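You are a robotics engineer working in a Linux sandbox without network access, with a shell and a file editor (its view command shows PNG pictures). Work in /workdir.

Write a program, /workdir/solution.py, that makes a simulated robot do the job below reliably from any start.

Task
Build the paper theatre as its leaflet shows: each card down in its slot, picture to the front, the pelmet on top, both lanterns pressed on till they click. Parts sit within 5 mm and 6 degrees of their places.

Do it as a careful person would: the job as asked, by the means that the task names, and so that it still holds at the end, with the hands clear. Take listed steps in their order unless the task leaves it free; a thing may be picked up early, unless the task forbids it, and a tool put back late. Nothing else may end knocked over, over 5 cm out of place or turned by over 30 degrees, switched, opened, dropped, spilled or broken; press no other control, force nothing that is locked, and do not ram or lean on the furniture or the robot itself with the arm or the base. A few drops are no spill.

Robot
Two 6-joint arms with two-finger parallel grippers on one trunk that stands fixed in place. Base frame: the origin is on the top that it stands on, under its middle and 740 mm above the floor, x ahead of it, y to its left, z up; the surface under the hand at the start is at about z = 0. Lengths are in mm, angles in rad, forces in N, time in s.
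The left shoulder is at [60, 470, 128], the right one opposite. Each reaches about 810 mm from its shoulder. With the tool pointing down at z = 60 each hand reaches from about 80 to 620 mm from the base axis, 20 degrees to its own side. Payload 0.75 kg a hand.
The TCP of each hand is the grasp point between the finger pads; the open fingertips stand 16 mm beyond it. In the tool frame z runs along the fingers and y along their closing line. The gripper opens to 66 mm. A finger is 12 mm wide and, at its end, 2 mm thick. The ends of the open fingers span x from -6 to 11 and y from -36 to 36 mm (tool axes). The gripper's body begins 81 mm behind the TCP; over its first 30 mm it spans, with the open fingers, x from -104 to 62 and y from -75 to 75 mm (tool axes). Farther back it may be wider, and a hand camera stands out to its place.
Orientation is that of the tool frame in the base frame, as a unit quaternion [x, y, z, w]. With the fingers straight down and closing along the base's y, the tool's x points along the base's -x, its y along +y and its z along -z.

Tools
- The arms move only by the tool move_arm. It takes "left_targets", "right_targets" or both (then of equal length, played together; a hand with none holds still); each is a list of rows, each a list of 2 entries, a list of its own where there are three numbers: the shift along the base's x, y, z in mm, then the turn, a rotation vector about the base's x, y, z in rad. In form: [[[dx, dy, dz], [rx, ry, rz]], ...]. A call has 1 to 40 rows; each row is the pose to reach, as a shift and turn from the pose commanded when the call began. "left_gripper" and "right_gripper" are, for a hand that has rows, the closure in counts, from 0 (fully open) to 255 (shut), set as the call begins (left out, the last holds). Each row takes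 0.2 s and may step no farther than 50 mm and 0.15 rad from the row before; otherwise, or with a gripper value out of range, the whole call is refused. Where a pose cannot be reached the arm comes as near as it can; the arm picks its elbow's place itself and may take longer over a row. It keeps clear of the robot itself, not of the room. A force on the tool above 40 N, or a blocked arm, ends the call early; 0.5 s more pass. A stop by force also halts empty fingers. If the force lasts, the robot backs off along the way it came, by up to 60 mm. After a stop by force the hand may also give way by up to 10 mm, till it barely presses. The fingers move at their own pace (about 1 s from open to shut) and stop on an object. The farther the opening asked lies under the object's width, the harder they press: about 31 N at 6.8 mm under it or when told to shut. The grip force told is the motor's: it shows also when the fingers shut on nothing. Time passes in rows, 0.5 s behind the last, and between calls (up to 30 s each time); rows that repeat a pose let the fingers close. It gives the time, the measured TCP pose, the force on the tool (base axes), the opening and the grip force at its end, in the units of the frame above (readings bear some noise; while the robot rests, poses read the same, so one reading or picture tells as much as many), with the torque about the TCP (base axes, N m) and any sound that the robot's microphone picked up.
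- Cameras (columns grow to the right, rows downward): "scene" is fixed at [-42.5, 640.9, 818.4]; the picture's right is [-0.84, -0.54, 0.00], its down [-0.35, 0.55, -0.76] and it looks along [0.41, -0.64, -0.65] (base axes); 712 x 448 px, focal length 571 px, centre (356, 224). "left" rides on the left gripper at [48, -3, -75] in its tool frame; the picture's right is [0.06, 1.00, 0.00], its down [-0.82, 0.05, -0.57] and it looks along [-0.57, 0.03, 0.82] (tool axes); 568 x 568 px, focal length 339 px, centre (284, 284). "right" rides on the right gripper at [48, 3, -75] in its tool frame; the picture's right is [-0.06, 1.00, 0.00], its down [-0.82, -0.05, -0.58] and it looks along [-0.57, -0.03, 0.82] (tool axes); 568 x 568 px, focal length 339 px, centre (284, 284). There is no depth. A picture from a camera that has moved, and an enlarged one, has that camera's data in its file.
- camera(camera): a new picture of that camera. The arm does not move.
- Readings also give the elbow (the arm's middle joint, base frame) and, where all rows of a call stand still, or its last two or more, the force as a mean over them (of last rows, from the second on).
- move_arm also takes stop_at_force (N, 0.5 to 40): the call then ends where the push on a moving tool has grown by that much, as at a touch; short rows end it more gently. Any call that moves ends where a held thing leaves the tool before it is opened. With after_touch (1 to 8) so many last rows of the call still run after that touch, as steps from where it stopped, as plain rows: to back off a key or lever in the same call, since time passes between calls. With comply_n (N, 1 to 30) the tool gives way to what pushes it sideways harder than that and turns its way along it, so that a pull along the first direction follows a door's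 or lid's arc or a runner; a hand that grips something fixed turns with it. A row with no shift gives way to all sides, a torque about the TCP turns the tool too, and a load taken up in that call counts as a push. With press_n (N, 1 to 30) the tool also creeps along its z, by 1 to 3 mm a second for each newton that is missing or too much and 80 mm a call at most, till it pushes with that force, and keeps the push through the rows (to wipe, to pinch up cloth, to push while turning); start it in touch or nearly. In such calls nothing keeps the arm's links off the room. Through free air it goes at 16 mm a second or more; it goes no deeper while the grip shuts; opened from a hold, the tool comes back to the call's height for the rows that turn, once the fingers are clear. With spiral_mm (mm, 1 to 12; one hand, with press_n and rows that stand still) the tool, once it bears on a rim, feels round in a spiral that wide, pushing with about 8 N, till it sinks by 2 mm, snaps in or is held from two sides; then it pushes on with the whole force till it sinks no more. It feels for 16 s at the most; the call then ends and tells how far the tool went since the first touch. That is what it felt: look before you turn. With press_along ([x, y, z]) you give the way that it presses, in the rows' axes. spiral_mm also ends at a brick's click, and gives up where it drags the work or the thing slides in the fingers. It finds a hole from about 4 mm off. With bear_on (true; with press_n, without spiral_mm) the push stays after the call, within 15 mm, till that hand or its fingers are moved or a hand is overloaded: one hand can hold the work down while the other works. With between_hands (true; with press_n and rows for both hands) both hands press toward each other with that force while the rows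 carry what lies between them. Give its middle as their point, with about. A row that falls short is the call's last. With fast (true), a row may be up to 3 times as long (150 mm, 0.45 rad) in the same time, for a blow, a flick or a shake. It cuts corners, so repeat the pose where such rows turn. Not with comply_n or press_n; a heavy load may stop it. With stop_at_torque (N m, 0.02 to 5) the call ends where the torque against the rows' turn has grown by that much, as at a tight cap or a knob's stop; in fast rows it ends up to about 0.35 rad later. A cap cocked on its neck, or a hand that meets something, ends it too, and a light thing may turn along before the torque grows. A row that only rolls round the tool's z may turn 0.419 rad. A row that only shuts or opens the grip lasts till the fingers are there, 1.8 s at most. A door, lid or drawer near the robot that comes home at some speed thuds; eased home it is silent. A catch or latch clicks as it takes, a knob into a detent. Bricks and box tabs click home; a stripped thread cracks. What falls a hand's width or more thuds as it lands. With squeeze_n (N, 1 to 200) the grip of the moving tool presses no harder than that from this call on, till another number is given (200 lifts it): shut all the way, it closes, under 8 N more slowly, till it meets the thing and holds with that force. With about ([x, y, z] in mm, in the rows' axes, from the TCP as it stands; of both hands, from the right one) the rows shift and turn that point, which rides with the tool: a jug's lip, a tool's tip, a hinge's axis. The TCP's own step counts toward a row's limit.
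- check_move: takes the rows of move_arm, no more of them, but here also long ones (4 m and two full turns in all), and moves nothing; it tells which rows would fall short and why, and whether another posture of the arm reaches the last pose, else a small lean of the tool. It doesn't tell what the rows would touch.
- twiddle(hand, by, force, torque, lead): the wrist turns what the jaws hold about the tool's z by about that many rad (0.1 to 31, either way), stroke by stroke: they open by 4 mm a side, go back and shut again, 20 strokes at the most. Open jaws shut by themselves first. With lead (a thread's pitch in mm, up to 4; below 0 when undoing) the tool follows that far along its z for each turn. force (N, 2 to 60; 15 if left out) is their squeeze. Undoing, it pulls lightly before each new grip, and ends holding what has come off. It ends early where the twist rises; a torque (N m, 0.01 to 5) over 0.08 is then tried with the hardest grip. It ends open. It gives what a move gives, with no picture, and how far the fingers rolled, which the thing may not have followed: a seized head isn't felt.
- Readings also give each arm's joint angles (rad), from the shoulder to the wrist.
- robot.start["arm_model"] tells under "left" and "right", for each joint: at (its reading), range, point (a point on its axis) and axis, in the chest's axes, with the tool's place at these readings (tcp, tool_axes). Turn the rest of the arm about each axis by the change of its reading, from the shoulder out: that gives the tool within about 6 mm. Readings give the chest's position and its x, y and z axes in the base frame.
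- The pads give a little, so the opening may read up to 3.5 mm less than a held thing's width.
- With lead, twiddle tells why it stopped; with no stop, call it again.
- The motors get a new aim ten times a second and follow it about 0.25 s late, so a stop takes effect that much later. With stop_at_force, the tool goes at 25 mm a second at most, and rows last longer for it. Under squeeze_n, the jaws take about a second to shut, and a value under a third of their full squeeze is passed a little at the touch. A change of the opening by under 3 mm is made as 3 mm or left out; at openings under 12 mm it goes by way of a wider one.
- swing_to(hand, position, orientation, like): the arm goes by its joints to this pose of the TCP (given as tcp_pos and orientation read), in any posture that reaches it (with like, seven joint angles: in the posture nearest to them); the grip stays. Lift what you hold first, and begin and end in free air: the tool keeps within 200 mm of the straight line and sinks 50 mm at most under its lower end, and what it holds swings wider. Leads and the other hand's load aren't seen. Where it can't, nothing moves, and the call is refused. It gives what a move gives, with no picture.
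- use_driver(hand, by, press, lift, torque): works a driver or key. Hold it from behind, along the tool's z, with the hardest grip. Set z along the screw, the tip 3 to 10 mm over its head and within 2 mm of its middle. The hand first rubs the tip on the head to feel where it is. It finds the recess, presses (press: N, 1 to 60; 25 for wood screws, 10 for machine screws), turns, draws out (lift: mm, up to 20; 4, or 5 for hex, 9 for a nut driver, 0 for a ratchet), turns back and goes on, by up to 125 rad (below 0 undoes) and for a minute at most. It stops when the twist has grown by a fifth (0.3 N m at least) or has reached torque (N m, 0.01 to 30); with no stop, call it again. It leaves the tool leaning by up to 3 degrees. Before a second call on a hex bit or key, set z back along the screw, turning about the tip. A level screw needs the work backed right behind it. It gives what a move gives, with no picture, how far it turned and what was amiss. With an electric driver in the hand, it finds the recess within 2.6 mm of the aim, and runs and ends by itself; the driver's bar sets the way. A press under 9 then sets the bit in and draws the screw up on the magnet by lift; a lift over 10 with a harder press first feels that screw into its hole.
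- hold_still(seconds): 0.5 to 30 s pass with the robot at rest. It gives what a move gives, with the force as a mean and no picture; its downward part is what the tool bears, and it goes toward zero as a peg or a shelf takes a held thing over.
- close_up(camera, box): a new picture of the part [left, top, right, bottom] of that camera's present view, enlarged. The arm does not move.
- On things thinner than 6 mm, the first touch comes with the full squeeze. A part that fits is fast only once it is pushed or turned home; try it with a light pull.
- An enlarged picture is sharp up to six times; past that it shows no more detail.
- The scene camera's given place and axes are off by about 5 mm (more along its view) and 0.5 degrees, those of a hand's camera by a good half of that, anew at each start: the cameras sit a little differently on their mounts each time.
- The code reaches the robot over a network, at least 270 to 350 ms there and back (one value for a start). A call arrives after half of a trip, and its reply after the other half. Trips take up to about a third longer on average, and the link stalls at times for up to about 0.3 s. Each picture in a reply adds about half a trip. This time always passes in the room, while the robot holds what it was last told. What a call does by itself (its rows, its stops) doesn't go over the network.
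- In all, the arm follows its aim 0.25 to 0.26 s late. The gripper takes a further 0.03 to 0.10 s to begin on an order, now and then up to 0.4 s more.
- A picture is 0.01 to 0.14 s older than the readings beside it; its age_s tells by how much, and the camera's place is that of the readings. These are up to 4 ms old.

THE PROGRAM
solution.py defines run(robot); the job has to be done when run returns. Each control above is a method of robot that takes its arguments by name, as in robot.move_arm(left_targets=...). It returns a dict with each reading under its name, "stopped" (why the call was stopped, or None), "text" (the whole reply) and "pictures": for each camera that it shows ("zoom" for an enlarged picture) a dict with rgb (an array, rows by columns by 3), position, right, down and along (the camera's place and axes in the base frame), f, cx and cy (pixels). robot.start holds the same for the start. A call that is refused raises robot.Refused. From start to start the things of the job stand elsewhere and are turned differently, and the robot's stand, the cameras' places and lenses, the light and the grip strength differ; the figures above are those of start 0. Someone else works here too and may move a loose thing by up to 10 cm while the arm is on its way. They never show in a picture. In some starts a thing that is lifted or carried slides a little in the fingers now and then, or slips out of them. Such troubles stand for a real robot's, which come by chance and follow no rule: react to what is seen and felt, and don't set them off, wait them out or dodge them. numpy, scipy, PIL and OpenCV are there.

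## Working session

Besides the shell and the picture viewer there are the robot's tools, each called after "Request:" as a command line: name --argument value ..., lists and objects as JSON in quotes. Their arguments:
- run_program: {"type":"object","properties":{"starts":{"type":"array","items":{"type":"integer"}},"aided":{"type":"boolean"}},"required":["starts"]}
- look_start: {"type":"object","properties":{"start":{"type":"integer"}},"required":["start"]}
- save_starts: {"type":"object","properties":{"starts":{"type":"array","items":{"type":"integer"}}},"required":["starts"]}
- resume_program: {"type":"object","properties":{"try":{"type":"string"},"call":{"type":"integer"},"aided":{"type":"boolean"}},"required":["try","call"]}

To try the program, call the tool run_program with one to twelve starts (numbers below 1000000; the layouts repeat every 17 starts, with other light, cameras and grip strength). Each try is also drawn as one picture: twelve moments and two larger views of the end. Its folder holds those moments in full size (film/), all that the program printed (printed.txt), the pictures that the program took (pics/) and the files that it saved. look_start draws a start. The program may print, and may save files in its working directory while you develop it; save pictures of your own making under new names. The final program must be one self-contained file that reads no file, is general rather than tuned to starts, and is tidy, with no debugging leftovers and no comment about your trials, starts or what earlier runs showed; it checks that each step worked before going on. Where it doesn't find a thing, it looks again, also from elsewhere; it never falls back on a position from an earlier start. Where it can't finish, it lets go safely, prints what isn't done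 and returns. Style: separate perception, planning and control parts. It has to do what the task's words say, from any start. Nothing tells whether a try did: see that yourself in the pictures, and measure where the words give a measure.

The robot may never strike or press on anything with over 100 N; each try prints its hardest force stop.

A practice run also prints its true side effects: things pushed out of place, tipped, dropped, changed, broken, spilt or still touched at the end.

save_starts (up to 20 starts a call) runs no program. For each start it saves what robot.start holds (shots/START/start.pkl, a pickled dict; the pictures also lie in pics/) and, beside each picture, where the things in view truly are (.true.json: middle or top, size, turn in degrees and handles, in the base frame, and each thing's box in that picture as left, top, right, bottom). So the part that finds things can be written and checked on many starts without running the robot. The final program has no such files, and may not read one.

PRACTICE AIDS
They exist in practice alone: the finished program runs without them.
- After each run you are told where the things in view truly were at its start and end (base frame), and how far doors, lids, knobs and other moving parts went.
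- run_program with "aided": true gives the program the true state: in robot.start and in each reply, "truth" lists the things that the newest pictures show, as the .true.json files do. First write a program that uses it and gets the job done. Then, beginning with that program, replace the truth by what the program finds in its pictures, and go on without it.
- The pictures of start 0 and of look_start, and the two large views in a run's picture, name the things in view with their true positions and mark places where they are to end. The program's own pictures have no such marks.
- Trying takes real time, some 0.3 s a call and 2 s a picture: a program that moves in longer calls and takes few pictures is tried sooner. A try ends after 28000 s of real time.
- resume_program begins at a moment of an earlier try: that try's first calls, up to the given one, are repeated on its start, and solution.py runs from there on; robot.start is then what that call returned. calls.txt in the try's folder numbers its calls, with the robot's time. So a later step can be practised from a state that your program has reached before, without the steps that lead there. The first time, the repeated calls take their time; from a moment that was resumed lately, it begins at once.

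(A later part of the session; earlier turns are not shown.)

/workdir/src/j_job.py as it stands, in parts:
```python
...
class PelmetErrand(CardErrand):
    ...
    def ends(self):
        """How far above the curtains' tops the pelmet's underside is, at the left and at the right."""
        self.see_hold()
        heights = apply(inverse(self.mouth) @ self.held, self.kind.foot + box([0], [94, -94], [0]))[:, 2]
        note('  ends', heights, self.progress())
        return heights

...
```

Request:
run_program --starts '[128,129,130,131,132,133,134,135,136,137,138,139]'

```text
start 128: the program ran to its end; ended at 1190 s after 674 calls; force stops 0; side effects: none; picture: runs/048_start128/film.png
truly, at the start (base frame, mm): flower bed card middle [184.0, 128.0, 21.0], turned -90.0 degrees; goose card middle [234.0, 58.0, 37.0], turned -90.0 degrees; owl card middle [234.0, 198.0, 40.0], turned -90.0 degrees; cake card middle [234.0, 128.0, 45.0], turned -90.0 degrees; hills card middle [289.0, 128.0, 37.0], turned -90.0 degrees; night sky card middle [356.0, 128.0, 69.0], turned -90.0 degrees; blossom tree card middle [287.0, -278.0, 57.0], turned -90.0 degrees; blossom tree card middle [291.0, -418.0, 57.0], turned -90.0 degrees; fir tree card middle [287.0, -348.0, 60.0], turned -90.0 degrees; fir tree card middle [352.0, -423.0, 60.0], turned -90.0 degrees; curtain card middle [352.0, -351.0, 71.0], turned -90.0 degrees; curtain card middle [356.0, -265.0, 71.0], turned -90.0 degrees; red pelmet middle [234.0, -348.0, 25.0], turned -90.0 degrees; yellow lantern middle [195.0, -324.0, 27.0], turned -85.0 degrees; yellow lantern middle [181.0, -382.0, 24.0], turned -97.0 degrees; album leaflet middle [563.0, 550.0, 133.0], turned -90.0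 degrees
truly, at the end (base frame, mm): flower bed card middle [213.0, -109.0, 27.0], turned -90.0 degrees; goose card middle [237.0, -84.0, 43.0], turned -90.0 degrees; owl card middle [237.0, -134.0, 46.0], turned -90.0 degrees; cake card middle [261.0, -110.0, 51.0], turned -90.0 degrees; hills card middle [285.0, -109.0, 43.0], turned -90.0 degrees; night sky card middle [307.0, -109.0, 75.0], turned -90.0 degrees; blossom tree card middle [236.0, -39.0, 63.0], turned -90.0 degrees; blossom tree card middle [237.0, -179.0, 63.0], turned -90.0 degrees; fir tree card middle [261.0, -59.0, 66.0], turned -90.0 degrees; fir tree card middle [261.0, -160.0, 66.0], turned -90.0 degrees; curtain card middle [188.0, -34.0, 77.0], turned -90.0 degrees; curtain card middle [189.0, -184.0, 77.0], turned -89.0 degrees; red pelmet middle [187.0, -110.0, 153.0], turned -89.0 degrees; yellow lantern middle [189.0, -75.0, 33.0], turned -26.0 degrees; yellow lantern middle [189.0, -143.0, 33.0], turned 116.0 degrees; spacer strip middle [312.0, 450.0, 15.0], turned -90.0 degrees
The theatre is built.

start 129: the program ran to its end; ended at 1163 s after 663 calls; force stops 0; side effects: none; picture: runs/048_start129/film.png
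truly, at the start (base frame, mm): flower bed card middle [184.0, 178.0, 21.0], turned -90.0 degrees; goose card middle [234.0, 108.0, 37.0], turned -90.0 degrees; owl card middle [234.0, 248.0, 40.0], turned -90.0 degrees; cake card middle [234.0, 178.0, 45.0], turned -90.0 degrees; hills card middle [289.0, 178.0, 37.0], turned -90.0 degrees; night sky card middle [356.0, 178.0, 69.0], turned -90.0 degrees; blossom tree card middle [287.0, -228.0, 57.0], turned -90.0 degrees; fir tree card middle [287.0, -298.0, 60.0], turned -90.0 degrees; fir tree card middle [352.0, -373.0, 60.0], turned -90.0 degrees; curtain card middle [352.0, -301.0, 71.0], turned -90.0 degrees; curtain card middle [356.0, -215.0, 71.0], turned -90.0 degrees; red pelmet middle [234.0, -298.0, 25.0], turned -90.0 degrees; theatre stage middle [249.0, -60.0, 15.0], turned -90.0 degrees; theatre leaflet middle [529.0, 5.0, 133.0], turned -82.0 degrees; green album page middle [350.0, 395.0, 16.0], turned -90.0 degrees; album front cover middle [262.0, 400.0, 18.0], turned -90.0 degrees
truly, at the end (base frame, mm): flower bed card middle [212.0, -56.0, 27.0], turned -90.0 degrees; goose card middle [236.0, -31.0, 43.0], turned -90.0 degrees; owl card middle [236.0, -81.0, 46.0], turned -90.0 degrees; cake card middle [260.0, -56.0, 51.0], turned -90.0 degrees; hills card middle [284.0, -56.0, 43.0], turned -90.0 degrees; night sky card middle [310.0, -56.0, 75.0], turned -90.0 degrees; blossom tree card middle [236.0, 14.0, 63.0], turned -90.0 degrees; blossom tree card middle [234.0, -126.0, 63.0], turned -90.0 degrees; fir tree card middle [260.0, -6.0, 66.0], turned -91.0 degrees; fir tree card middle [260.0, -107.0, 66.0], turned -90.0 degrees; curtain card middle [189.0, 20.0, 77.0],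 turned -90.0 degrees; curtain card middle [189.0, -131.0, 77.0], turned -90.0 degrees; red pelmet middle [190.0, -57.0, 153.0], turned -89.0 degrees; yellow lantern middle [188.0, -22.0, 33.0], turned -80.0 degrees; yellow lantern middle [188.0, -90.0, 33.0], turned 87.0 degrees; spacer strip middle [312.0, 500.0, 15.0], turned -90.0 degrees
The theatre is built.

start 130: the program ran to its end; ended at 1154 s after 626 calls; force stops 0; side effects: none; picture: runs/048_start130/film.png
truly, at the start (base frame, mm): flower bed card middle [234.0, 128.0, 21.0], turned -90.0 degrees; goose card middle [284.0, 58.0, 37.0], turned -90.0 degrees; owl card middle [284.0, 198.0, 40.0], turned -90.0 degrees; cake card middle [284.0, 128.0, 45.0], turned -90.0 degrees; hills card middle [339.0, 128.0, 37.0], turned -90.0 degrees; night sky card middle [406.0, 128.0, 69.0], turned -90.0 degrees; blossom tree card middle [337.0, -278.0, 57.0], turned -90.0 degrees; blossom tree card middle [341.0, -418.0, 57.0], turned -90.0 degrees; fir tree card middle [337.0, -348.0, 60.0], turned -90.0 degrees; fir tree card middle [402.0, -423.0, 60.0], turned -90.0 degrees; curtain card middle [402.0, -351.0, 71.0], turned -90.0 degrees; curtain card middle [406.0, -265.0, 71.0], turned -90.0 degrees; red pelmet middle [284.0, -348.0, 25.0], turned -90.0 degrees; yellow lantern middle [248.0, -300.0, 24.0], turned -86.0 degrees; yellow lantern middle [249.0, -356.0, 27.0], turned -88.0 degrees; spacer strip middle [362.0, 450.0, 15.0], turned -90.0 degrees
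truly, at the end (base frame, mm): flower bed card middle [264.0, -108.0, 27.0], turned -90.0 degrees; goose card middle [288.0, -84.0, 43.0], turned -90.0 degrees; owl card middle [288.0, -134.0, 46.0], turned -90.0 degrees; cake card middle [312.0, -108.0, 51.0], turned -91.0 degrees; hills card middle [336.0, -109.0, 43.0], turned -90.0 degrees; night sky card middle [358.0, -109.0, 75.0], turned -90.0 degrees; blossom tree card middle [289.0, -39.0, 63.0], turned -90.0 degrees; blossom tree card middle [288.0, -178.0, 63.0], turned -90.0 degrees; fir tree card middle [313.0, -59.0, 66.0], turned -90.0 degrees; fir tree card middle [312.0, -159.0, 66.0], turned -91.0 degrees; curtain card middle [241.0, -33.0, 77.0], turned -90.0 degrees; curtain card middle [241.0, -183.0, 77.0], turned -90.0 degrees; red pelmet middle [242.0, -109.0, 153.0], turned -89.0 degrees; yellow lantern middle [240.0, -142.0, 33.0], turned 117.0 degrees; yellow lantern middle [240.0, -74.0, 33.0], turned 6.0 degrees; spacer strip middle [362.0, 450.0, 15.0], turned -90.0 degrees
The theatre is built.

start 131: the program ran to its end; ended at 1088 s after 592 calls; force stops 0; side effects: none; picture: runs/048_start131/film.png
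truly, at the start (base frame, mm): flower bed card middle [234.0, 128.0, 21.0], turned -90.0 degrees; goose card middle [284.0, 58.0, 37.0], turned -90.0 degrees; owl card middle [284.0, 198.0, 40.0], turned -90.0 degrees; cake card middle [284.0, 128.0, 45.0], turned -90.0 degrees; hills card middle [339.0, 128.0, 37.0], turned -90.0 degrees; night sky card middle [406.0, 128.0, 69.0], turned -90.0 degrees; blossom tree card middle [338.0, -278.0, 57.0], turned -90.0 degrees; blossom tree card middle [341.0, -418.0, 57.0], turned -90.0 degrees; fir tree card middle [338.0, -348.0, 60.0], turned -90.0 degrees; fir tree card middle [403.0, -423.0, 60.0], turned -90.0 degrees; curtain card middle [402.0, -350.0, 71.0], turned -90.0 degrees; curtain card middle [406.0, -265.0, 71.0], turned -90.0 degrees; red pelmet middle [284.0, -348.0, 25.0], turned -90.0 degrees; yellow lantern middle [244.0, -270.0, 27.0], turned -101.0 degrees; yellow lantern middle [245.0, -376.0, 27.0], turned -86.0 degrees; spacer strip middle [362.0, 450.0, 15.0], turned -90.0 degrees
truly, at the end (base frame, mm): flower bed card middle [263.0, -112.0, 27.0], turned -90.0 degrees; goose card middle [287.0, -87.0, 43.0], turned -90.0 degrees; owl card middle [287.0, -137.0, 46.0], turned -90.0 degrees; cake card middle [311.0, -112.0, 51.0], turned -90.0 degrees; hills card middle [335.0, -113.0, 43.0], turned -90.0 degrees; night sky card middle [357.0, -112.0, 75.0], turned -90.0 degrees; blossom tree card middle [289.0, -42.0, 63.0], turned -90.0 degrees; blossom tree card middle [287.0, -182.0, 63.0], turned -90.0 degrees; fir tree card middle [309.0, -62.0, 66.0], turned -90.0 degrees; fir tree card middle [311.0, -163.0, 66.0], turned -90.0 degrees; curtain card middle [239.0, -36.0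, 77.0], turned -90.0 degrees; curtain card middle [240.0, -187.0, 77.0], turned -90.0 degrees; red pelmet middle [240.0, -112.0, 153.0], turned -89.0 degrees; yellow lantern middle [239.0, -146.0, 33.0], turned -65.0 degrees; yellow lantern middle [239.0, -78.0, 33.0], turned -27.0 degrees; album front cover middle [312.0, 350.0, 18.0], turned -90.0 degrees
The theatre is built.

start 132: the program ran to its end; ended at 1080 s after 611 calls; force stops 0; side effects: none; picture: runs/048_start132/film.png
truly, at the start (base frame, mm): flower bed card middle [184.0, 128.0, 21.0], turned -90.0 degrees; goose card middle [234.0, 58.0, 37.0], turned -90.0 degrees; owl card middle [234.0, 198.0, 40.0], turned -90.0 degrees; cake card middle [234.0, 128.0, 45.0], turned -90.0 degrees; hills card middle [289.0, 128.0, 37.0], turned -90.0 degrees; night sky card middle [356.0, 128.0, 69.0], turned -90.0 degrees; blossom tree card middle [288.0, -278.0, 57.0], turned -90.0 degrees; blossom tree card middle [291.0, -418.0, 57.0], turned -90.0 degrees; fir tree card middle [288.0, -348.0, 60.0], turned -90.0 degrees; fir tree card middle [353.0, -423.0, 60.0], turned -90.0 degrees; curtain card middle [352.0, -350.0, 71.0], turned -90.0 degrees; curtain card middle [356.0, -265.0, 71.0], turned -90.0 degrees; red pelmet middle [234.0, -348.0, 25.0], turned -90.0 degrees; yellow lantern middle [179.0, -270.0, 27.0], turned -95.0 degrees; yellow lantern middle [188.0, -366.0, 27.0], turned -96.0 degrees; spacer strip middle [312.0, 450.0, 15.0], turned -90.0 degrees
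truly, at the end (base frame, mm): flower bed card middle [214.0, -113.0, 27.0], turned -91.0 degrees; goose card middle [239.0, -88.0, 43.0], turned -91.0 degrees; owl card middle [238.0, -139.0, 46.0], turned -90.0 degrees; cake card middle [262.0, -114.0, 51.0], turned -91.0 degrees; hills card middle [286.0, -114.0, 43.0], turned -91.0 degrees; night sky card middle [310.0, -114.0, 75.0], turned -91.0 degrees; blossom tree card middle [239.0, -43.0, 63.0], turned -91.0 degrees; blossom tree card middle [235.0, -183.0, 63.0], turned -91.0 degrees; fir tree card middle [263.0, -64.0, 66.0], turned -90.0 degrees; fir tree card middle [262.0, -165.0, 66.0], turned -91.0 degrees; curtain card middle [191.0, -37.0, 77.0], turned -90.0 degrees; curtain card middle [190.0, -188.0, 77.0], turned -90.0 degrees; red pelmet middle [190.0, -113.0, 153.0], turned -90.0 degrees; yellow lantern middle [190.0, -147.0, 33.0], turned -65.0 degrees; yellow lantern middle [191.0, -79.0, 33.0], turned -32.0 degrees; album front cover middle [262.0, 350.0, 18.0], turned -90.0 degrees
The theatre is built.

start 133: the program ran to its end; ended at 1160 s after 630 calls; force stops 0; side effects: none; picture: runs/048_start133/film.png
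truly, at the start (base frame, mm): flower bed card middle [234.0, 128.0, 21.0], turned -90.0 degrees; goose card middle [284.0, 58.0, 37.0], turned -90.0 degrees; owl card middle [284.0, 198.0, 40.0], turned -90.0 degrees; cake card middle [284.0, 128.0, 45.0], turned -90.0 degrees; hills card middle [339.0, 128.0, 37.0], turned -90.0 degrees; night sky card middle [406.0, 128.0, 69.0], turned -90.0 degrees; blossom tree card middle [338.0, -278.0, 57.0], turned -90.0 degrees; blossom tree card middle [341.0, -418.0, 57.0], turned -90.0 degrees; fir tree card middle [338.0, -348.0, 60.0], turned -90.0 degrees; fir tree card middle [403.0, -423.0, 60.0], turned -90.0 degrees; curtain card middle [402.0, -350.0, 71.0], turned -90.0 degrees; curtain card middle [406.0, -265.0, 71.0], turned -90.0 degrees; red pelmet middle [284.0, -348.0, 25.0], turned -90.0 degrees; yellow lantern middle [237.0, -318.0, 24.0], turned 106.0 degrees; yellow lantern middle [243.0, -383.0, 27.0], turned -85.0 degrees; theatre stage middle [299.0, -110.0, 15.0], turned -90.0 degrees
truly, at the end (base frame, mm): flower bed card middle [261.0, -104.0, 27.0], turned -90.0 degrees; goose card middle [285.0, -80.0, 43.0], turned -90.0 degrees; owl card middle [285.0, -129.0, 46.0], turned -90.0 degrees; cake card middle [309.0, -105.0, 51.0], turned -90.0 degrees; hills card middle [333.0, -105.0, 43.0], turned -90.0 degrees; night sky card middle [354.0, -105.0, 75.0], turned -90.0 degrees; blossom tree card middle [286.0, -34.0, 63.0], turned -90.0 degrees; blossom tree card middle [284.0, -174.0, 63.0], turned -90.0 degrees; fir tree card middle [309.0, -55.0, 66.0], turned -90.0 degrees; fir tree card middle [308.0, -155.0, 66.0], turned -90.0 degrees; curtain card middle [237.0, -29.0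, 77.0], turned -90.0 degrees; curtain card middle [237.0, -179.0, 77.0], turned -90.0 degrees; red pelmet middle [237.0, -106.0, 153.0], turned -89.0 degrees; yellow lantern middle [237.0, -138.0, 33.0], turned 120.0 degrees; yellow lantern middle [237.0, -70.0, 33.0], turned -27.0 degrees; spacer strip middle [362.0, 450.0, 15.0], turned -90.0 degrees
The theatre is built.

start 134: the program ran to its end; ended at 1205 s after 630 calls; force stops 0; side effects: none; picture: runs/048_start134/film.png
truly, at the start (base frame, mm): flower bed card middle [234.0, 128.0, 21.0], turned -90.0 degrees; goose card middle [284.0, 58.0, 37.0], turned -90.0 degrees; owl card middle [284.0, 198.0, 40.0], turned -90.0 degrees; cake card middle [284.0, 128.0, 45.0], turned -90.0 degrees; hills card middle [339.0, 128.0, 37.0], turned -90.0 degrees; night sky card middle [406.0, 128.0, 69.0], turned -90.0 degrees; blossom tree card middle [338.0, -278.0, 57.0], turned -90.0 degrees; blossom tree card middle [341.0, -418.0, 57.0], turned -90.0 degrees; fir tree card middle [338.0, -348.0, 60.0], turned -90.0 degrees; fir tree card middle [403.0, -423.0, 60.0], turned -90.0 degrees; curtain card middle [402.0, -350.0, 71.0], turned -90.0 degrees; curtain card middle [406.0, -265.0, 71.0], turned -90.0 degrees; red pelmet middle [284.0, -348.0, 25.0], turned -90.0 degrees; yellow lantern middle [231.0, -317.0, 24.0], turned -63.0 degrees; yellow lantern middle [243.0, -381.0, 27.0], turned -114.0 degrees; spacer strip middle [362.0, 450.0, 15.0], turned -90.0 degrees
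truly, at the end (base frame, mm): flower bed card middle [263.0, -111.0, 27.0], turned -91.0 degrees; goose card middle [288.0, -86.0, 43.0], turned -90.0 degrees; owl card middle [287.0, -137.0, 46.0], turned -91.0 degrees; cake card middle [311.0, -111.0, 51.0], turned -91.0 degrees; hills card middle [335.0, -112.0, 43.0], turned -91.0 degrees; night sky card middle [358.0, -112.0, 75.0], turned -91.0 degrees; blossom tree card middle [288.0, -41.0, 63.0], turned -91.0 degrees; blossom tree card middle [287.0, -182.0, 63.0], turned -91.0 degrees; fir tree card middle [312.0, -62.0, 66.0], turned -91.0 degrees; fir tree card middle [313.0, -162.0, 66.0], turned -91.0 degrees; curtain card middle [240.0, -35.0, 77.0], turned -90.0 degrees; curtain card middle [240.0, -186.0, 77.0], turned -90.0 degrees; red pelmet middle [241.0, -112.0, 153.0], turned -90.0 degrees; yellow lantern middle [239.0, -145.0, 33.0], turned 106.0 degrees; yellow lantern middle [240.0, -77.0, 33.0], turned -58.0 degrees; spacer strip middle [362.0, 500.0, 15.0], turned -90.0 degrees
The theatre is built.

start 135: the program ran to its end; ended at 1095 s after 592 calls; force stops 0; side effects: none; picture: runs/048_start135/film.png
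truly, at the start (base frame, mm): flower bed card middle [234.0, 178.0, 21.0], turned -90.0 degrees; goose card middle [284.0, 108.0, 37.0], turned -90.0 degrees; owl card middle [284.0, 248.0, 40.0], turned -90.0 degrees; cake card middle [284.0, 178.0, 45.0], turned -90.0 degrees; hills card middle [339.0, 178.0, 37.0], turned -90.0 degrees; night sky card middle [406.0, 178.0, 69.0], turned -90.0 degrees; blossom tree card middle [337.0, -228.0, 57.0], turned -90.0 degrees; blossom tree card middle [341.0, -368.0, 57.0], turned -90.0 degrees; fir tree card middle [337.0, -298.0, 60.0], turned -90.0 degrees; fir tree card middle [402.0, -373.0, 60.0], turned -90.0 degrees; curtain card middle [402.0, -301.0, 71.0], turned -90.0 degrees; curtain card middle [406.0, -215.0, 71.0], turned -90.0 degrees; red pelmet middle [284.0, -298.0, 25.0], turned -90.0 degrees; yellow lantern middle [248.0, -276.0, 27.0], turned -72.0 degrees; yellow lantern middle [230.0, -377.0, 27.0], turned -93.0 degrees; theatre stage middle [299.0, -60.0, 15.0], turned -90.0 degrees
truly, at the end (base frame, mm): flower bed card middle [263.0, -59.0, 27.0], turned -90.0 degrees; goose card middle [287.0, -34.0, 43.0], turned -90.0 degrees; owl card middle [287.0, -85.0, 46.0], turned -90.0 degrees; cake card middle [311.0, -60.0, 51.0], turned -90.0 degrees; hills card middle [334.0, -60.0, 43.0], turned -90.0 degrees; night sky card middle [357.0, -59.0, 75.0], turned -90.0 degrees; blossom tree card middle [287.0, 10.0, 63.0], turned -90.0 degrees; blossom tree card middle [287.0, -130.0, 63.0], turned -90.0 degrees; fir tree card middle [311.0, -10.0, 66.0], turned -90.0 degrees; fir tree card middle [311.0, -110.0, 66.0], turned -90.0 degrees; curtain card middle [239.0, 16.0, 77.0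], turned -89.0 degrees; curtain card middle [240.0, -135.0, 77.0], turned -89.0 degrees; red pelmet middle [241.0, -61.0, 153.0], turned -89.0 degrees; yellow lantern middle [239.0, -26.0, 33.0], turned 20.0 degrees; yellow lantern middle [239.0, -94.0, 33.0], turned -30.0 degrees; thumb nut middle [224.0, 475.0, 12.0], turned -90.0 degrees
The theatre is built.

start 136: the program ran to its end; ended at 1218 s after 664 calls; force stops 0; side effects: none; picture: runs/048_start136/film.png
truly, at the start (base frame, mm): flower bed card middle [234.0, 128.0, 21.0], turned -90.0 degrees; goose card middle [284.0, 58.0, 37.0], turned -90.0 degrees; owl card middle [284.0, 198.0, 40.0], turned -90.0 degrees; cake card middle [284.0, 128.0, 45.0], turned -90.0 degrees; hills card middle [339.0, 128.0, 37.0], turned -90.0 degrees; night sky card middle [406.0, 128.0, 69.0], turned -90.0 degrees; blossom tree card middle [338.0, -278.0, 57.0], turned -90.0 degrees; blossom tree card middle [341.0, -418.0, 57.0], turned -90.0 degrees; fir tree card middle [338.0, -348.0, 60.0], turned -90.0 degrees; fir tree card middle [403.0, -423.0, 60.0], turned -90.0 degrees; curtain card middle [402.0, -350.0, 71.0], turned -90.0 degrees; curtain card middle [406.0, -265.0, 71.0], turned -90.0 degrees; red pelmet middle [284.0, -348.0, 25.0], turned -90.0 degrees; yellow lantern middle [250.0, -316.0, 27.0], turned -82.0 degrees; yellow lantern middle [245.0, -402.0, 24.0], turned 172.0 degrees; spacer strip middle [362.0, 450.0, 15.0], turned -90.0 degrees
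truly, at the end (base frame, mm): flower bed card middle [263.0, -110.0, 27.0], turned -90.0 degrees; goose card middle [287.0, -85.0, 43.0], turned -90.0 degrees; owl card middle [287.0, -136.0, 46.0], turned -90.0 degrees; cake card middle [311.0, -111.0, 51.0], turned -90.0 degrees; hills card middle [335.0, -111.0, 43.0], turned -90.0 degrees; night sky card middle [359.0, -110.0, 75.0], turned -90.0 degrees; blossom tree card middle [287.0, -40.0, 63.0], turned -90.0 degrees; blossom tree card middle [287.0, -180.0, 63.0], turned -90.0 degrees; fir tree card middle [311.0, -61.0, 66.0], turned -90.0 degrees; fir tree card middle [309.0, -160.0, 66.0], turned -90.0 degrees; curtain card middle [237.0, -35.0, 77.0], turned -89.0 degrees; curtain card middle [239.0, -185.0, 77.0], turned -89.0 degrees; red pelmet middle [237.0, -112.0, 153.0], turned -89.0 degrees; yellow lantern middle [239.0, -76.0, 33.0], turned 9.0 degrees; yellow lantern middle [239.0, -144.0, 33.0], turned 117.0 degrees; album front cover middle [312.0, 350.0, 18.0], turned -90.0 degrees
The theatre is built.

start 137: the program ran to its end; ended at 1178 s after 646 calls; force stops 0; side effects: none; picture: runs/048_start137/film.png
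truly, at the start (base frame, mm): flower bed card middle [234.0, 128.0, 21.0], turned -90.0 degrees; goose card middle [284.0, 58.0, 37.0], turned -90.0 degrees; owl card middle [284.0, 198.0, 40.0], turned -90.0 degrees; cake card middle [284.0, 128.0, 45.0], turned -90.0 degrees; hills card middle [339.0, 128.0, 37.0], turned -90.0 degrees; night sky card middle [406.0, 128.0, 69.0], turned -90.0 degrees; blossom tree card middle [338.0, -278.0, 57.0], turned -90.0 degrees; blossom tree card middle [341.0, -418.0, 57.0], turned -90.0 degrees; fir tree card middle [338.0, -348.0, 60.0], turned -90.0 degrees; fir tree card middle [403.0, -423.0, 60.0], turned -90.0 degrees; curtain card middle [402.0, -350.0, 71.0], turned -90.0 degrees; curtain card middle [406.0, -265.0, 71.0], turned -90.0 degrees; red pelmet middle [284.0, -348.0, 25.0], turned -90.0 degrees; yellow lantern middle [234.0, -327.0, 27.0], turned -102.0 degrees; yellow lantern middle [250.0, -391.0, 27.0], turned -97.0 degrees; spacer strip middle [362.0, 450.0, 15.0], turned -90.0 degrees
truly, at the end (base frame, mm): flower bed card middle [261.0, -118.0, 27.0], turned -89.0 degrees; goose card middle [284.0, -94.0, 43.0], turned -89.0 degrees; owl card middle [285.0, -143.0, 46.0], turned -89.0 degrees; cake card middle [309.0, -118.0, 51.0], turned -89.0 degrees; hills card middle [333.0, -118.0, 43.0], turned -89.0 degrees; night sky card middle [354.0, -117.0, 75.0], turned -89.0 degrees; blossom tree card middle [284.0, -48.0, 63.0], turned -89.0 degrees; blossom tree card middle [286.0, -189.0, 63.0], turned -89.0 degrees; fir tree card middle [308.0, -68.0, 66.0], turned -89.0 degrees; fir tree card middle [309.0, -168.0, 66.0], turned -89.0 degrees; curtain card middle [234.0, -43.0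, 77.0], turned -89.0 degrees; curtain card middle [237.0, -194.0, 77.0], turned -88.0 degrees; red pelmet middle [235.0, -119.0, 153.0], turned -89.0 degrees; yellow lantern middle [236.0, -85.0, 33.0], turned -42.0 degrees; yellow lantern middle [237.0, -153.0, 33.0], turned -10.0 degrees; spacer strip middle [362.0, 450.0, 15.0], turned -90.0 degrees
The theatre is built.

start 138: the program ran to its end; ended at 1210 s after 689 calls; force stops 0; side effects: none; picture: runs/048_start138/film.png
truly, at the start (base frame, mm): flower bed card middle [234.0, 178.0, 21.0], turned -90.0 degrees; goose card middle [284.0, 108.0, 37.0], turned -90.0 degrees; owl card middle [284.0, 248.0, 40.0], turned -90.0 degrees; cake card middle [284.0, 178.0, 45.0], turned -90.0 degrees; hills card middle [339.0, 178.0, 37.0], turned -90.0 degrees; night sky card middle [406.0, 178.0, 69.0], turned -90.0 degrees; blossom tree card middle [338.0, -228.0, 57.0], turned -90.0 degrees; blossom tree card middle [341.0, -368.0, 57.0], turned -90.0 degrees; fir tree card middle [338.0, -298.0, 60.0], turned -90.0 degrees; fir tree card middle [403.0, -373.0, 60.0], turned -90.0 degrees; curtain card middle [402.0, -300.0, 71.0], turned -90.0 degrees; curtain card middle [406.0, -215.0, 71.0], turned -90.0 degrees; red pelmet middle [284.0, -298.0, 25.0], turned -90.0 degrees; yellow lantern middle [223.0, -253.0, 24.0], turned -69.0 degrees; yellow lantern middle [234.0, -376.0, 27.0], turned -82.0 degrees; theatre stage middle [299.0, -60.0, 15.0], turned -90.0 degrees
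truly, at the end (base frame, mm): flower bed card middle [258.0, -52.0, 27.0], turned -90.0 degrees; goose card middle [282.0, -26.0, 43.0], turned -90.0 degrees; owl card middle [282.0, -77.0, 46.0], turned -90.0 degrees; cake card middle [306.0, -51.0, 51.0], turned -90.0 degrees; hills card middle [330.0, -51.0, 43.0], turned -90.0 degrees; night sky card middle [352.0, -51.0, 75.0], turned -90.0 degrees; blossom tree card middle [282.0, 19.0, 63.0], turned -90.0 degrees; blossom tree card middle [282.0, -122.0, 63.0], turned -90.0 degrees; fir tree card middle [306.0, -2.0, 66.0], turned -90.0 degrees; fir tree card middle [308.0, -102.0, 66.0], turned -90.0 degrees; curtain card middle [233.0, 24.0, 77.0], turned -89.0 degrees; curtain card middle [234.0, -127.0, 77.0], turned -89.0 degrees; red pelmet middle [232.0, -52.0, 153.0], turned -89.0 degrees; yellow lantern middle [234.0, -18.0, 33.0], turned 70.0 degrees; yellow lantern middle [234.0, -86.0, 33.0], turned -26.0 degrees
The theatre is built.

start 139: the program ran to its end; ended at 1109 s after 623 calls; force stops 0; side effects: none; picture: runs/048_start139/film.png
truly, at the start (base frame, mm): flower bed card middle [184.0, 128.0, 21.0], turned -90.0 degrees; goose card middle [234.0, 58.0, 37.0], turned -90.0 degrees; owl card middle [234.0, 198.0, 40.0], turned -90.0 degrees; cake card middle [234.0, 128.0, 45.0], turned -90.0 degrees; hills card middle [289.0, 128.0, 37.0], turned -90.0 degrees; night sky card middle [356.0, 128.0, 69.0], turned -90.0 degrees; blossom tree card middle [288.0, -278.0, 57.0], turned -90.0 degrees; blossom tree card middle [291.0, -418.0, 57.0], turned -90.0 degrees; fir tree card middle [288.0, -348.0, 60.0], turned -90.0 degrees; fir tree card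 middle [353.0, -423.0, 60.0], turned -90.0 degrees; curtain card middle [352.0, -350.0, 71.0], turned -90.0 degrees; curtain card middle [356.0, -265.0, 71.0], turned -90.0 degrees; red pelmet middle [234.0, -348.0, 25.0], turned -90.0 degrees; yellow lantern middle [190.0, -290.0, 27.0], turned -98.0 degrees; yellow lantern middle [193.0, -354.0, 27.0], turned -86.0 degrees; theatre stage middle [249.0, -110.0, 15.0], turned -90.0 degrees
truly, at the end (base frame, mm): flower bed card middle [213.0, -110.0, 27.0], turned -90.0 degrees; goose card middle [236.0, -85.0, 43.0], turned -90.0 degrees; owl card middle [236.0, -135.0, 46.0], turned -90.0 degrees; cake card middle [260.0, -110.0, 51.0], turned -90.0 degrees; hills card middle [284.0, -110.0, 43.0], turned -90.0 degrees; night sky card middle [311.0, -110.0, 75.0], turned -90.0 degrees; blossom tree card middle [239.0, -40.0, 63.0], turned -90.0 degrees; blossom tree card middle [236.0, -180.0, 63.0], turned -90.0 degrees; fir tree card middle [263.0, -61.0, 66.0], turned -90.0 degrees; fir tree card middle [258.0, -160.0, 66.0], turned -90.0 degrees; curtain card middle [188.0, -34.0, 77.0], turned -89.0 degrees; curtain card middle [188.0, -185.0, 77.0], turned -89.0 degrees; red pelmet middle [187.0, -110.0, 153.0], turned -89.0 degrees; yellow lantern middle [188.0, -144.0, 33.0], turned -64.0 degrees; yellow lantern middle [189.0, -76.0, 33.0], turned -27.0 degrees; spacer strip middle [312.0, 500.0, 15.0], turned -90.0 degrees
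The theatre is built.
```

```bash
cd /workdir && cat > /tmp/m.py <<'EOF'
import numpy as np
D={128:"213 -109 237 -84 237 -134 261 -110 285 -109 307 -109 236 -39 237 -179 261 -59 261 -160 188 -34 189 -184 187 -110 189 -75 189 -143",
129:"212 -56 236 -31 236 -81 260 -56 284 -56 310 -56 236 14 234 -126 260 -6 260 -107 189 20 189 -131 190 -57 188 -22 188 -90",
130:"264 -108 288 -84 288 -134 312 -108 336 -109 358 -109 289 -39 288 -178 313 -59 312 -159 241 -33 241 -183 242 -109 240 -74 240 -142",
131:"263 -112 287 -87 287 -137 311 -112 335 -113 357 -112 289 -42 287 -182 309 -62 311 -163 239 -36 240 -187 240 -112 239 -78 239 -146",
132:"214 -113 239 -88 238 -139 262 -114 286 -114 310 -114 239 -43 235 -183 263 -64 262 -165 191 -37 190 -188 190 -113 191 -79 190 -147",
133:"261 -104 285 -80 285 -129 309 -105 333 -105 354 -105 286 -34 284 -174 309 -55 308 -155 237 -29 237 -179 237 -106 237 -70 237 -138",
134:"263 -111 288 -86 287 -137 311 -111 335 -112 358 -112 288 -41 287 -182 312 -62 313 -162 240 -35 240 -186 241 -112 240 -77 239 -145",
135:"263 -59 287 -34 287 -85 311 -60 334 -60 357 -59 287 10 287 -130 311 -10 311 -110 239 16 240 -135 241 -61 239 -26 239 -94",
136:"263 -110 287 -85 287 -136 311 -111 335 -111 359 -110 287 -40 287 -180 311 -61 309 -160 237 -35 239 -185 237 -112 239 -76 239 -144",
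137:"261 -118 284 -94 285 -143 309 -118 333 -118 354 -117 284 -48 286 -189 308 -68 309 -168 234 -43 237 -194 235 -119 236 -85 237 -153",
138:"258 -52 282 -26 282 -77 306 -51 330 -51 352 -51 282 19 282 -122 306 -2 308 -102 233 24 234 -127 232 -52 234 -18 234 -86",
139:"213 -110 236 -85 236 -135 260 -110 284 -110 311 -110 239 -40 236 -180 263 -61 258 -160 188 -34 188 -185 187 -110 189 -76 188 -144"}
N="bed goose owl cake hills sky blosL blosR firL firR curtL curtR pelmet lantL lantR".split()
S=np.array([(-36,0),(-12,25),(-12,-25),(12,0),(36,0),(60,0),(-12,70),(-12,-70),(12,50),(12,-50),(-60,75.2),(-60,-75.2),(-60,0),(-60,34),(-60,-34)],float)
ref=[0,1,2,3,4,13,14]
for k,v in D.items():
    P=np.array(v.split(),float).reshape(-1,2); a=(S[ref]-S[ref].mean(0))@[1,1j]; b=(P[ref]-P[ref].mean(0))@[1,1j]
    r=np.exp(1j*np.angle((b*a.conj()).sum())); e=np.abs(((S-S[ref].mean(0))@[1,1j])*r-(P-P[ref].mean(0))@[1,1j])
    print(k,f'worst {e.max():.1f} mm ({N[e.argmax()]})')
EOF
python3 /tmp/m.py; python3 - <<'EOF'
import cv2,numpy as np,glob
ims=[]
for n in range(128,140):
    f=sorted(glob.glob(f'/workdir/runs/048_start{n}/film/*'))[-1]
    im=cv2.imread(f); ims.append((n,f,im))
print(ims[0][1],ims[0][2].shape, sorted(glob.glob('/workdir/runs/048_start128/film/*')))
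EOF
cmp solution.py runs/048_start128/solution.py && echo same; cat runs/048_start128/printed.txt
```

```text
128 worst 2.2 mm (pelmet)
129 worst 2.2 mm (pelmet)
130 worst 2.2 mm (pelmet)
131 worst 2.3 mm (firL)
132 worst 2.4 mm (blosR)
133 worst 3.0 mm (sky)
134 worst 2.3 mm (firR)
135 worst 2.5 mm (pelmet)
136 worst 2.8 mm (pelmet)
137 worst 2.8 mm (sky)
138 worst 2.0 mm (pelmet)
139 worst 2.7 mm (sky)
/workdir/runs/048_start128/film/11_1190s.png (400, 640, 3) ['/workdir/runs/048_start128/film/00_0s.png', '/workdir/runs/048_start128/film/01_38s.png', '/workdir/runs/048_start128/film/02_85s.png', '/workdir/runs/048_start128/film/03_134s.png', '/workdir/runs/048_start128/film/04_187s.png', '/workdir/runs/048_start128/film/05_261s.png', '/workdir/runs/048_start128/film/06_405s.png', '/workdir/runs/048_start128/film/07_568s.png', '/workdir/runs/048_start128/film/08_743s.png', '/workdir/runs/048_start128/film/09_869s.png', '/workdir/runs/048_start128/film/10_1020s.png', '/workdir/runs/048_start128/film/11_1190s.png']
same
The theatre is built.
```

View /workdir/runs/048_start136/film.png

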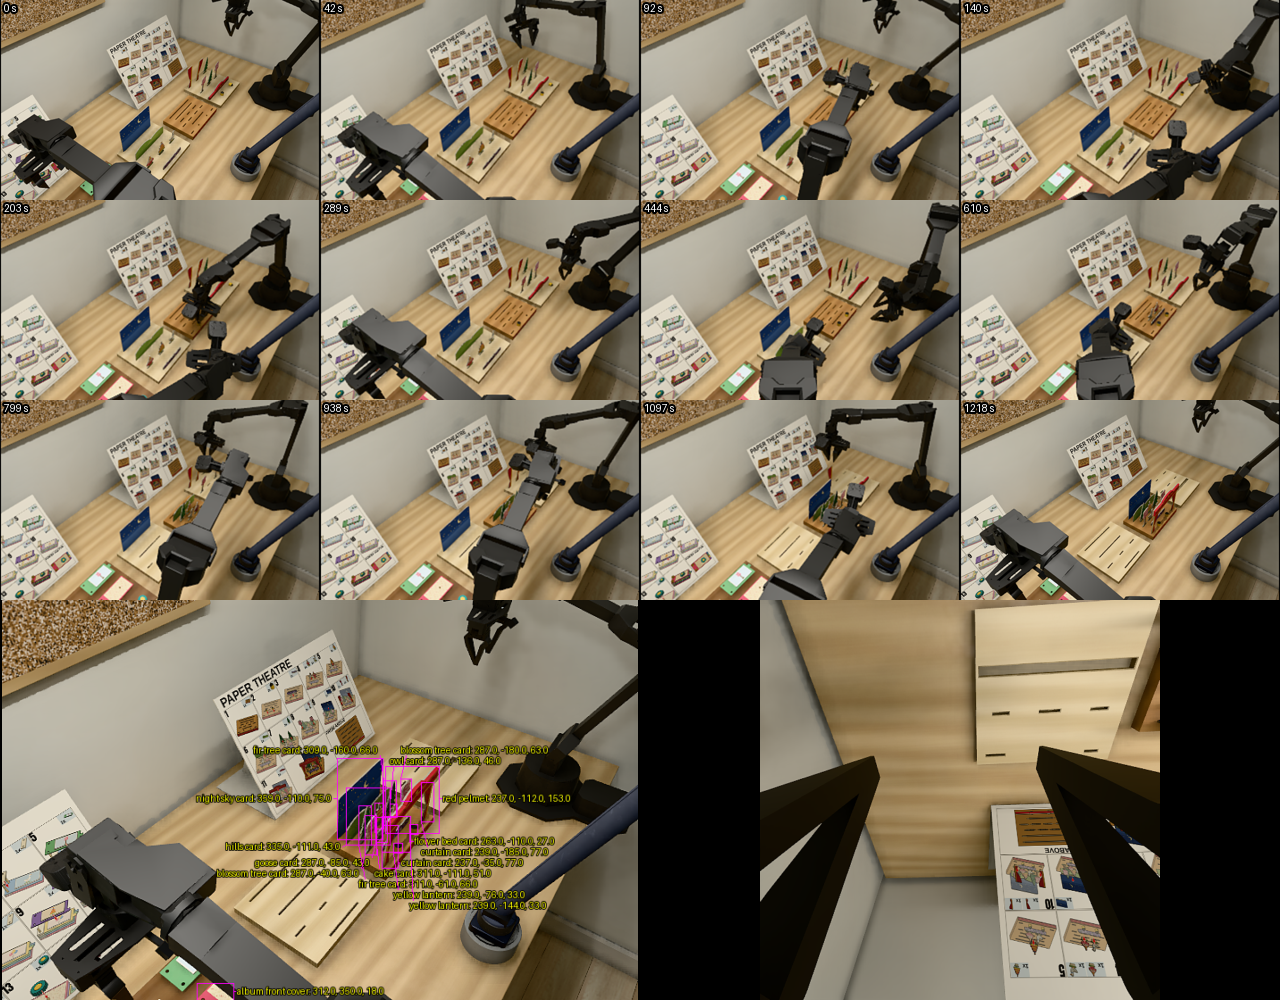

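```bash
cd /workdir && python3 - <<'EOF'
import cv2,numpy as np,glob
T=[]
for n in range(128,140):
    im=cv2.imread(sorted(glob.glob(f'/workdir/runs/048_start{n}/film/*'))[-1])[60:340,170:530].copy()
    cv2.putText(im,str(n),(4,18),0,0.6,(0,255,0),2); T.append(im)
cv2.imwrite('view/ends.png',np.vstack([np.hstack(T[i:i+4]) for i in (0,4,8)]))
EOF
grep -l -i -E "thud|left the tool" runs/048_start*/calls.txt runs/048_start*/printed.txt; head -3 runs/048_start128/calls.txt; ls runs/048_start128
```

```text
1 2.0 s move_arm
2 6.1 s move_arm
3 6.5 s camera
calls.txt
film
film.png
pics
printed.txt
solution.py
```

View /workdir/view/ends.png

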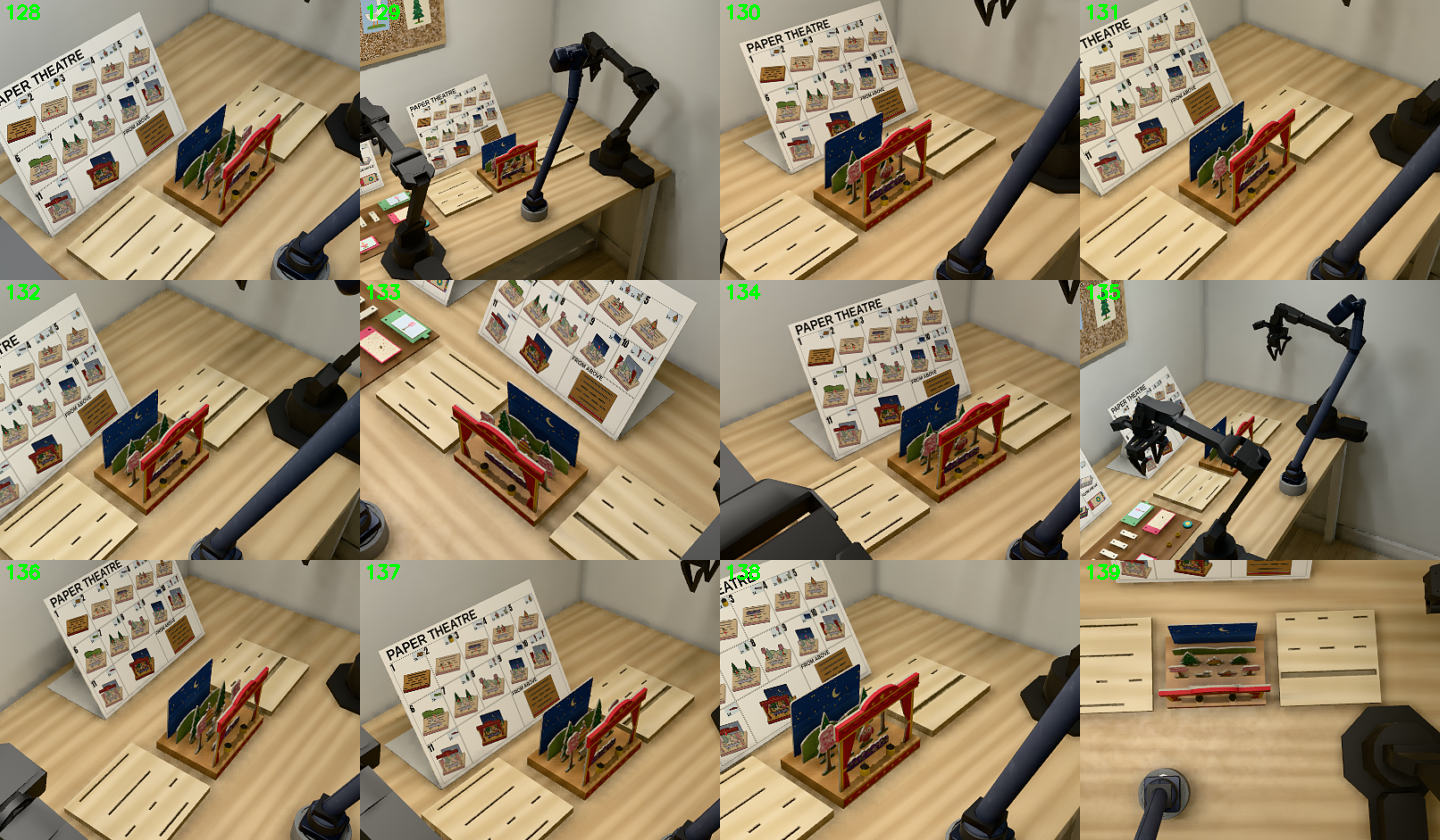

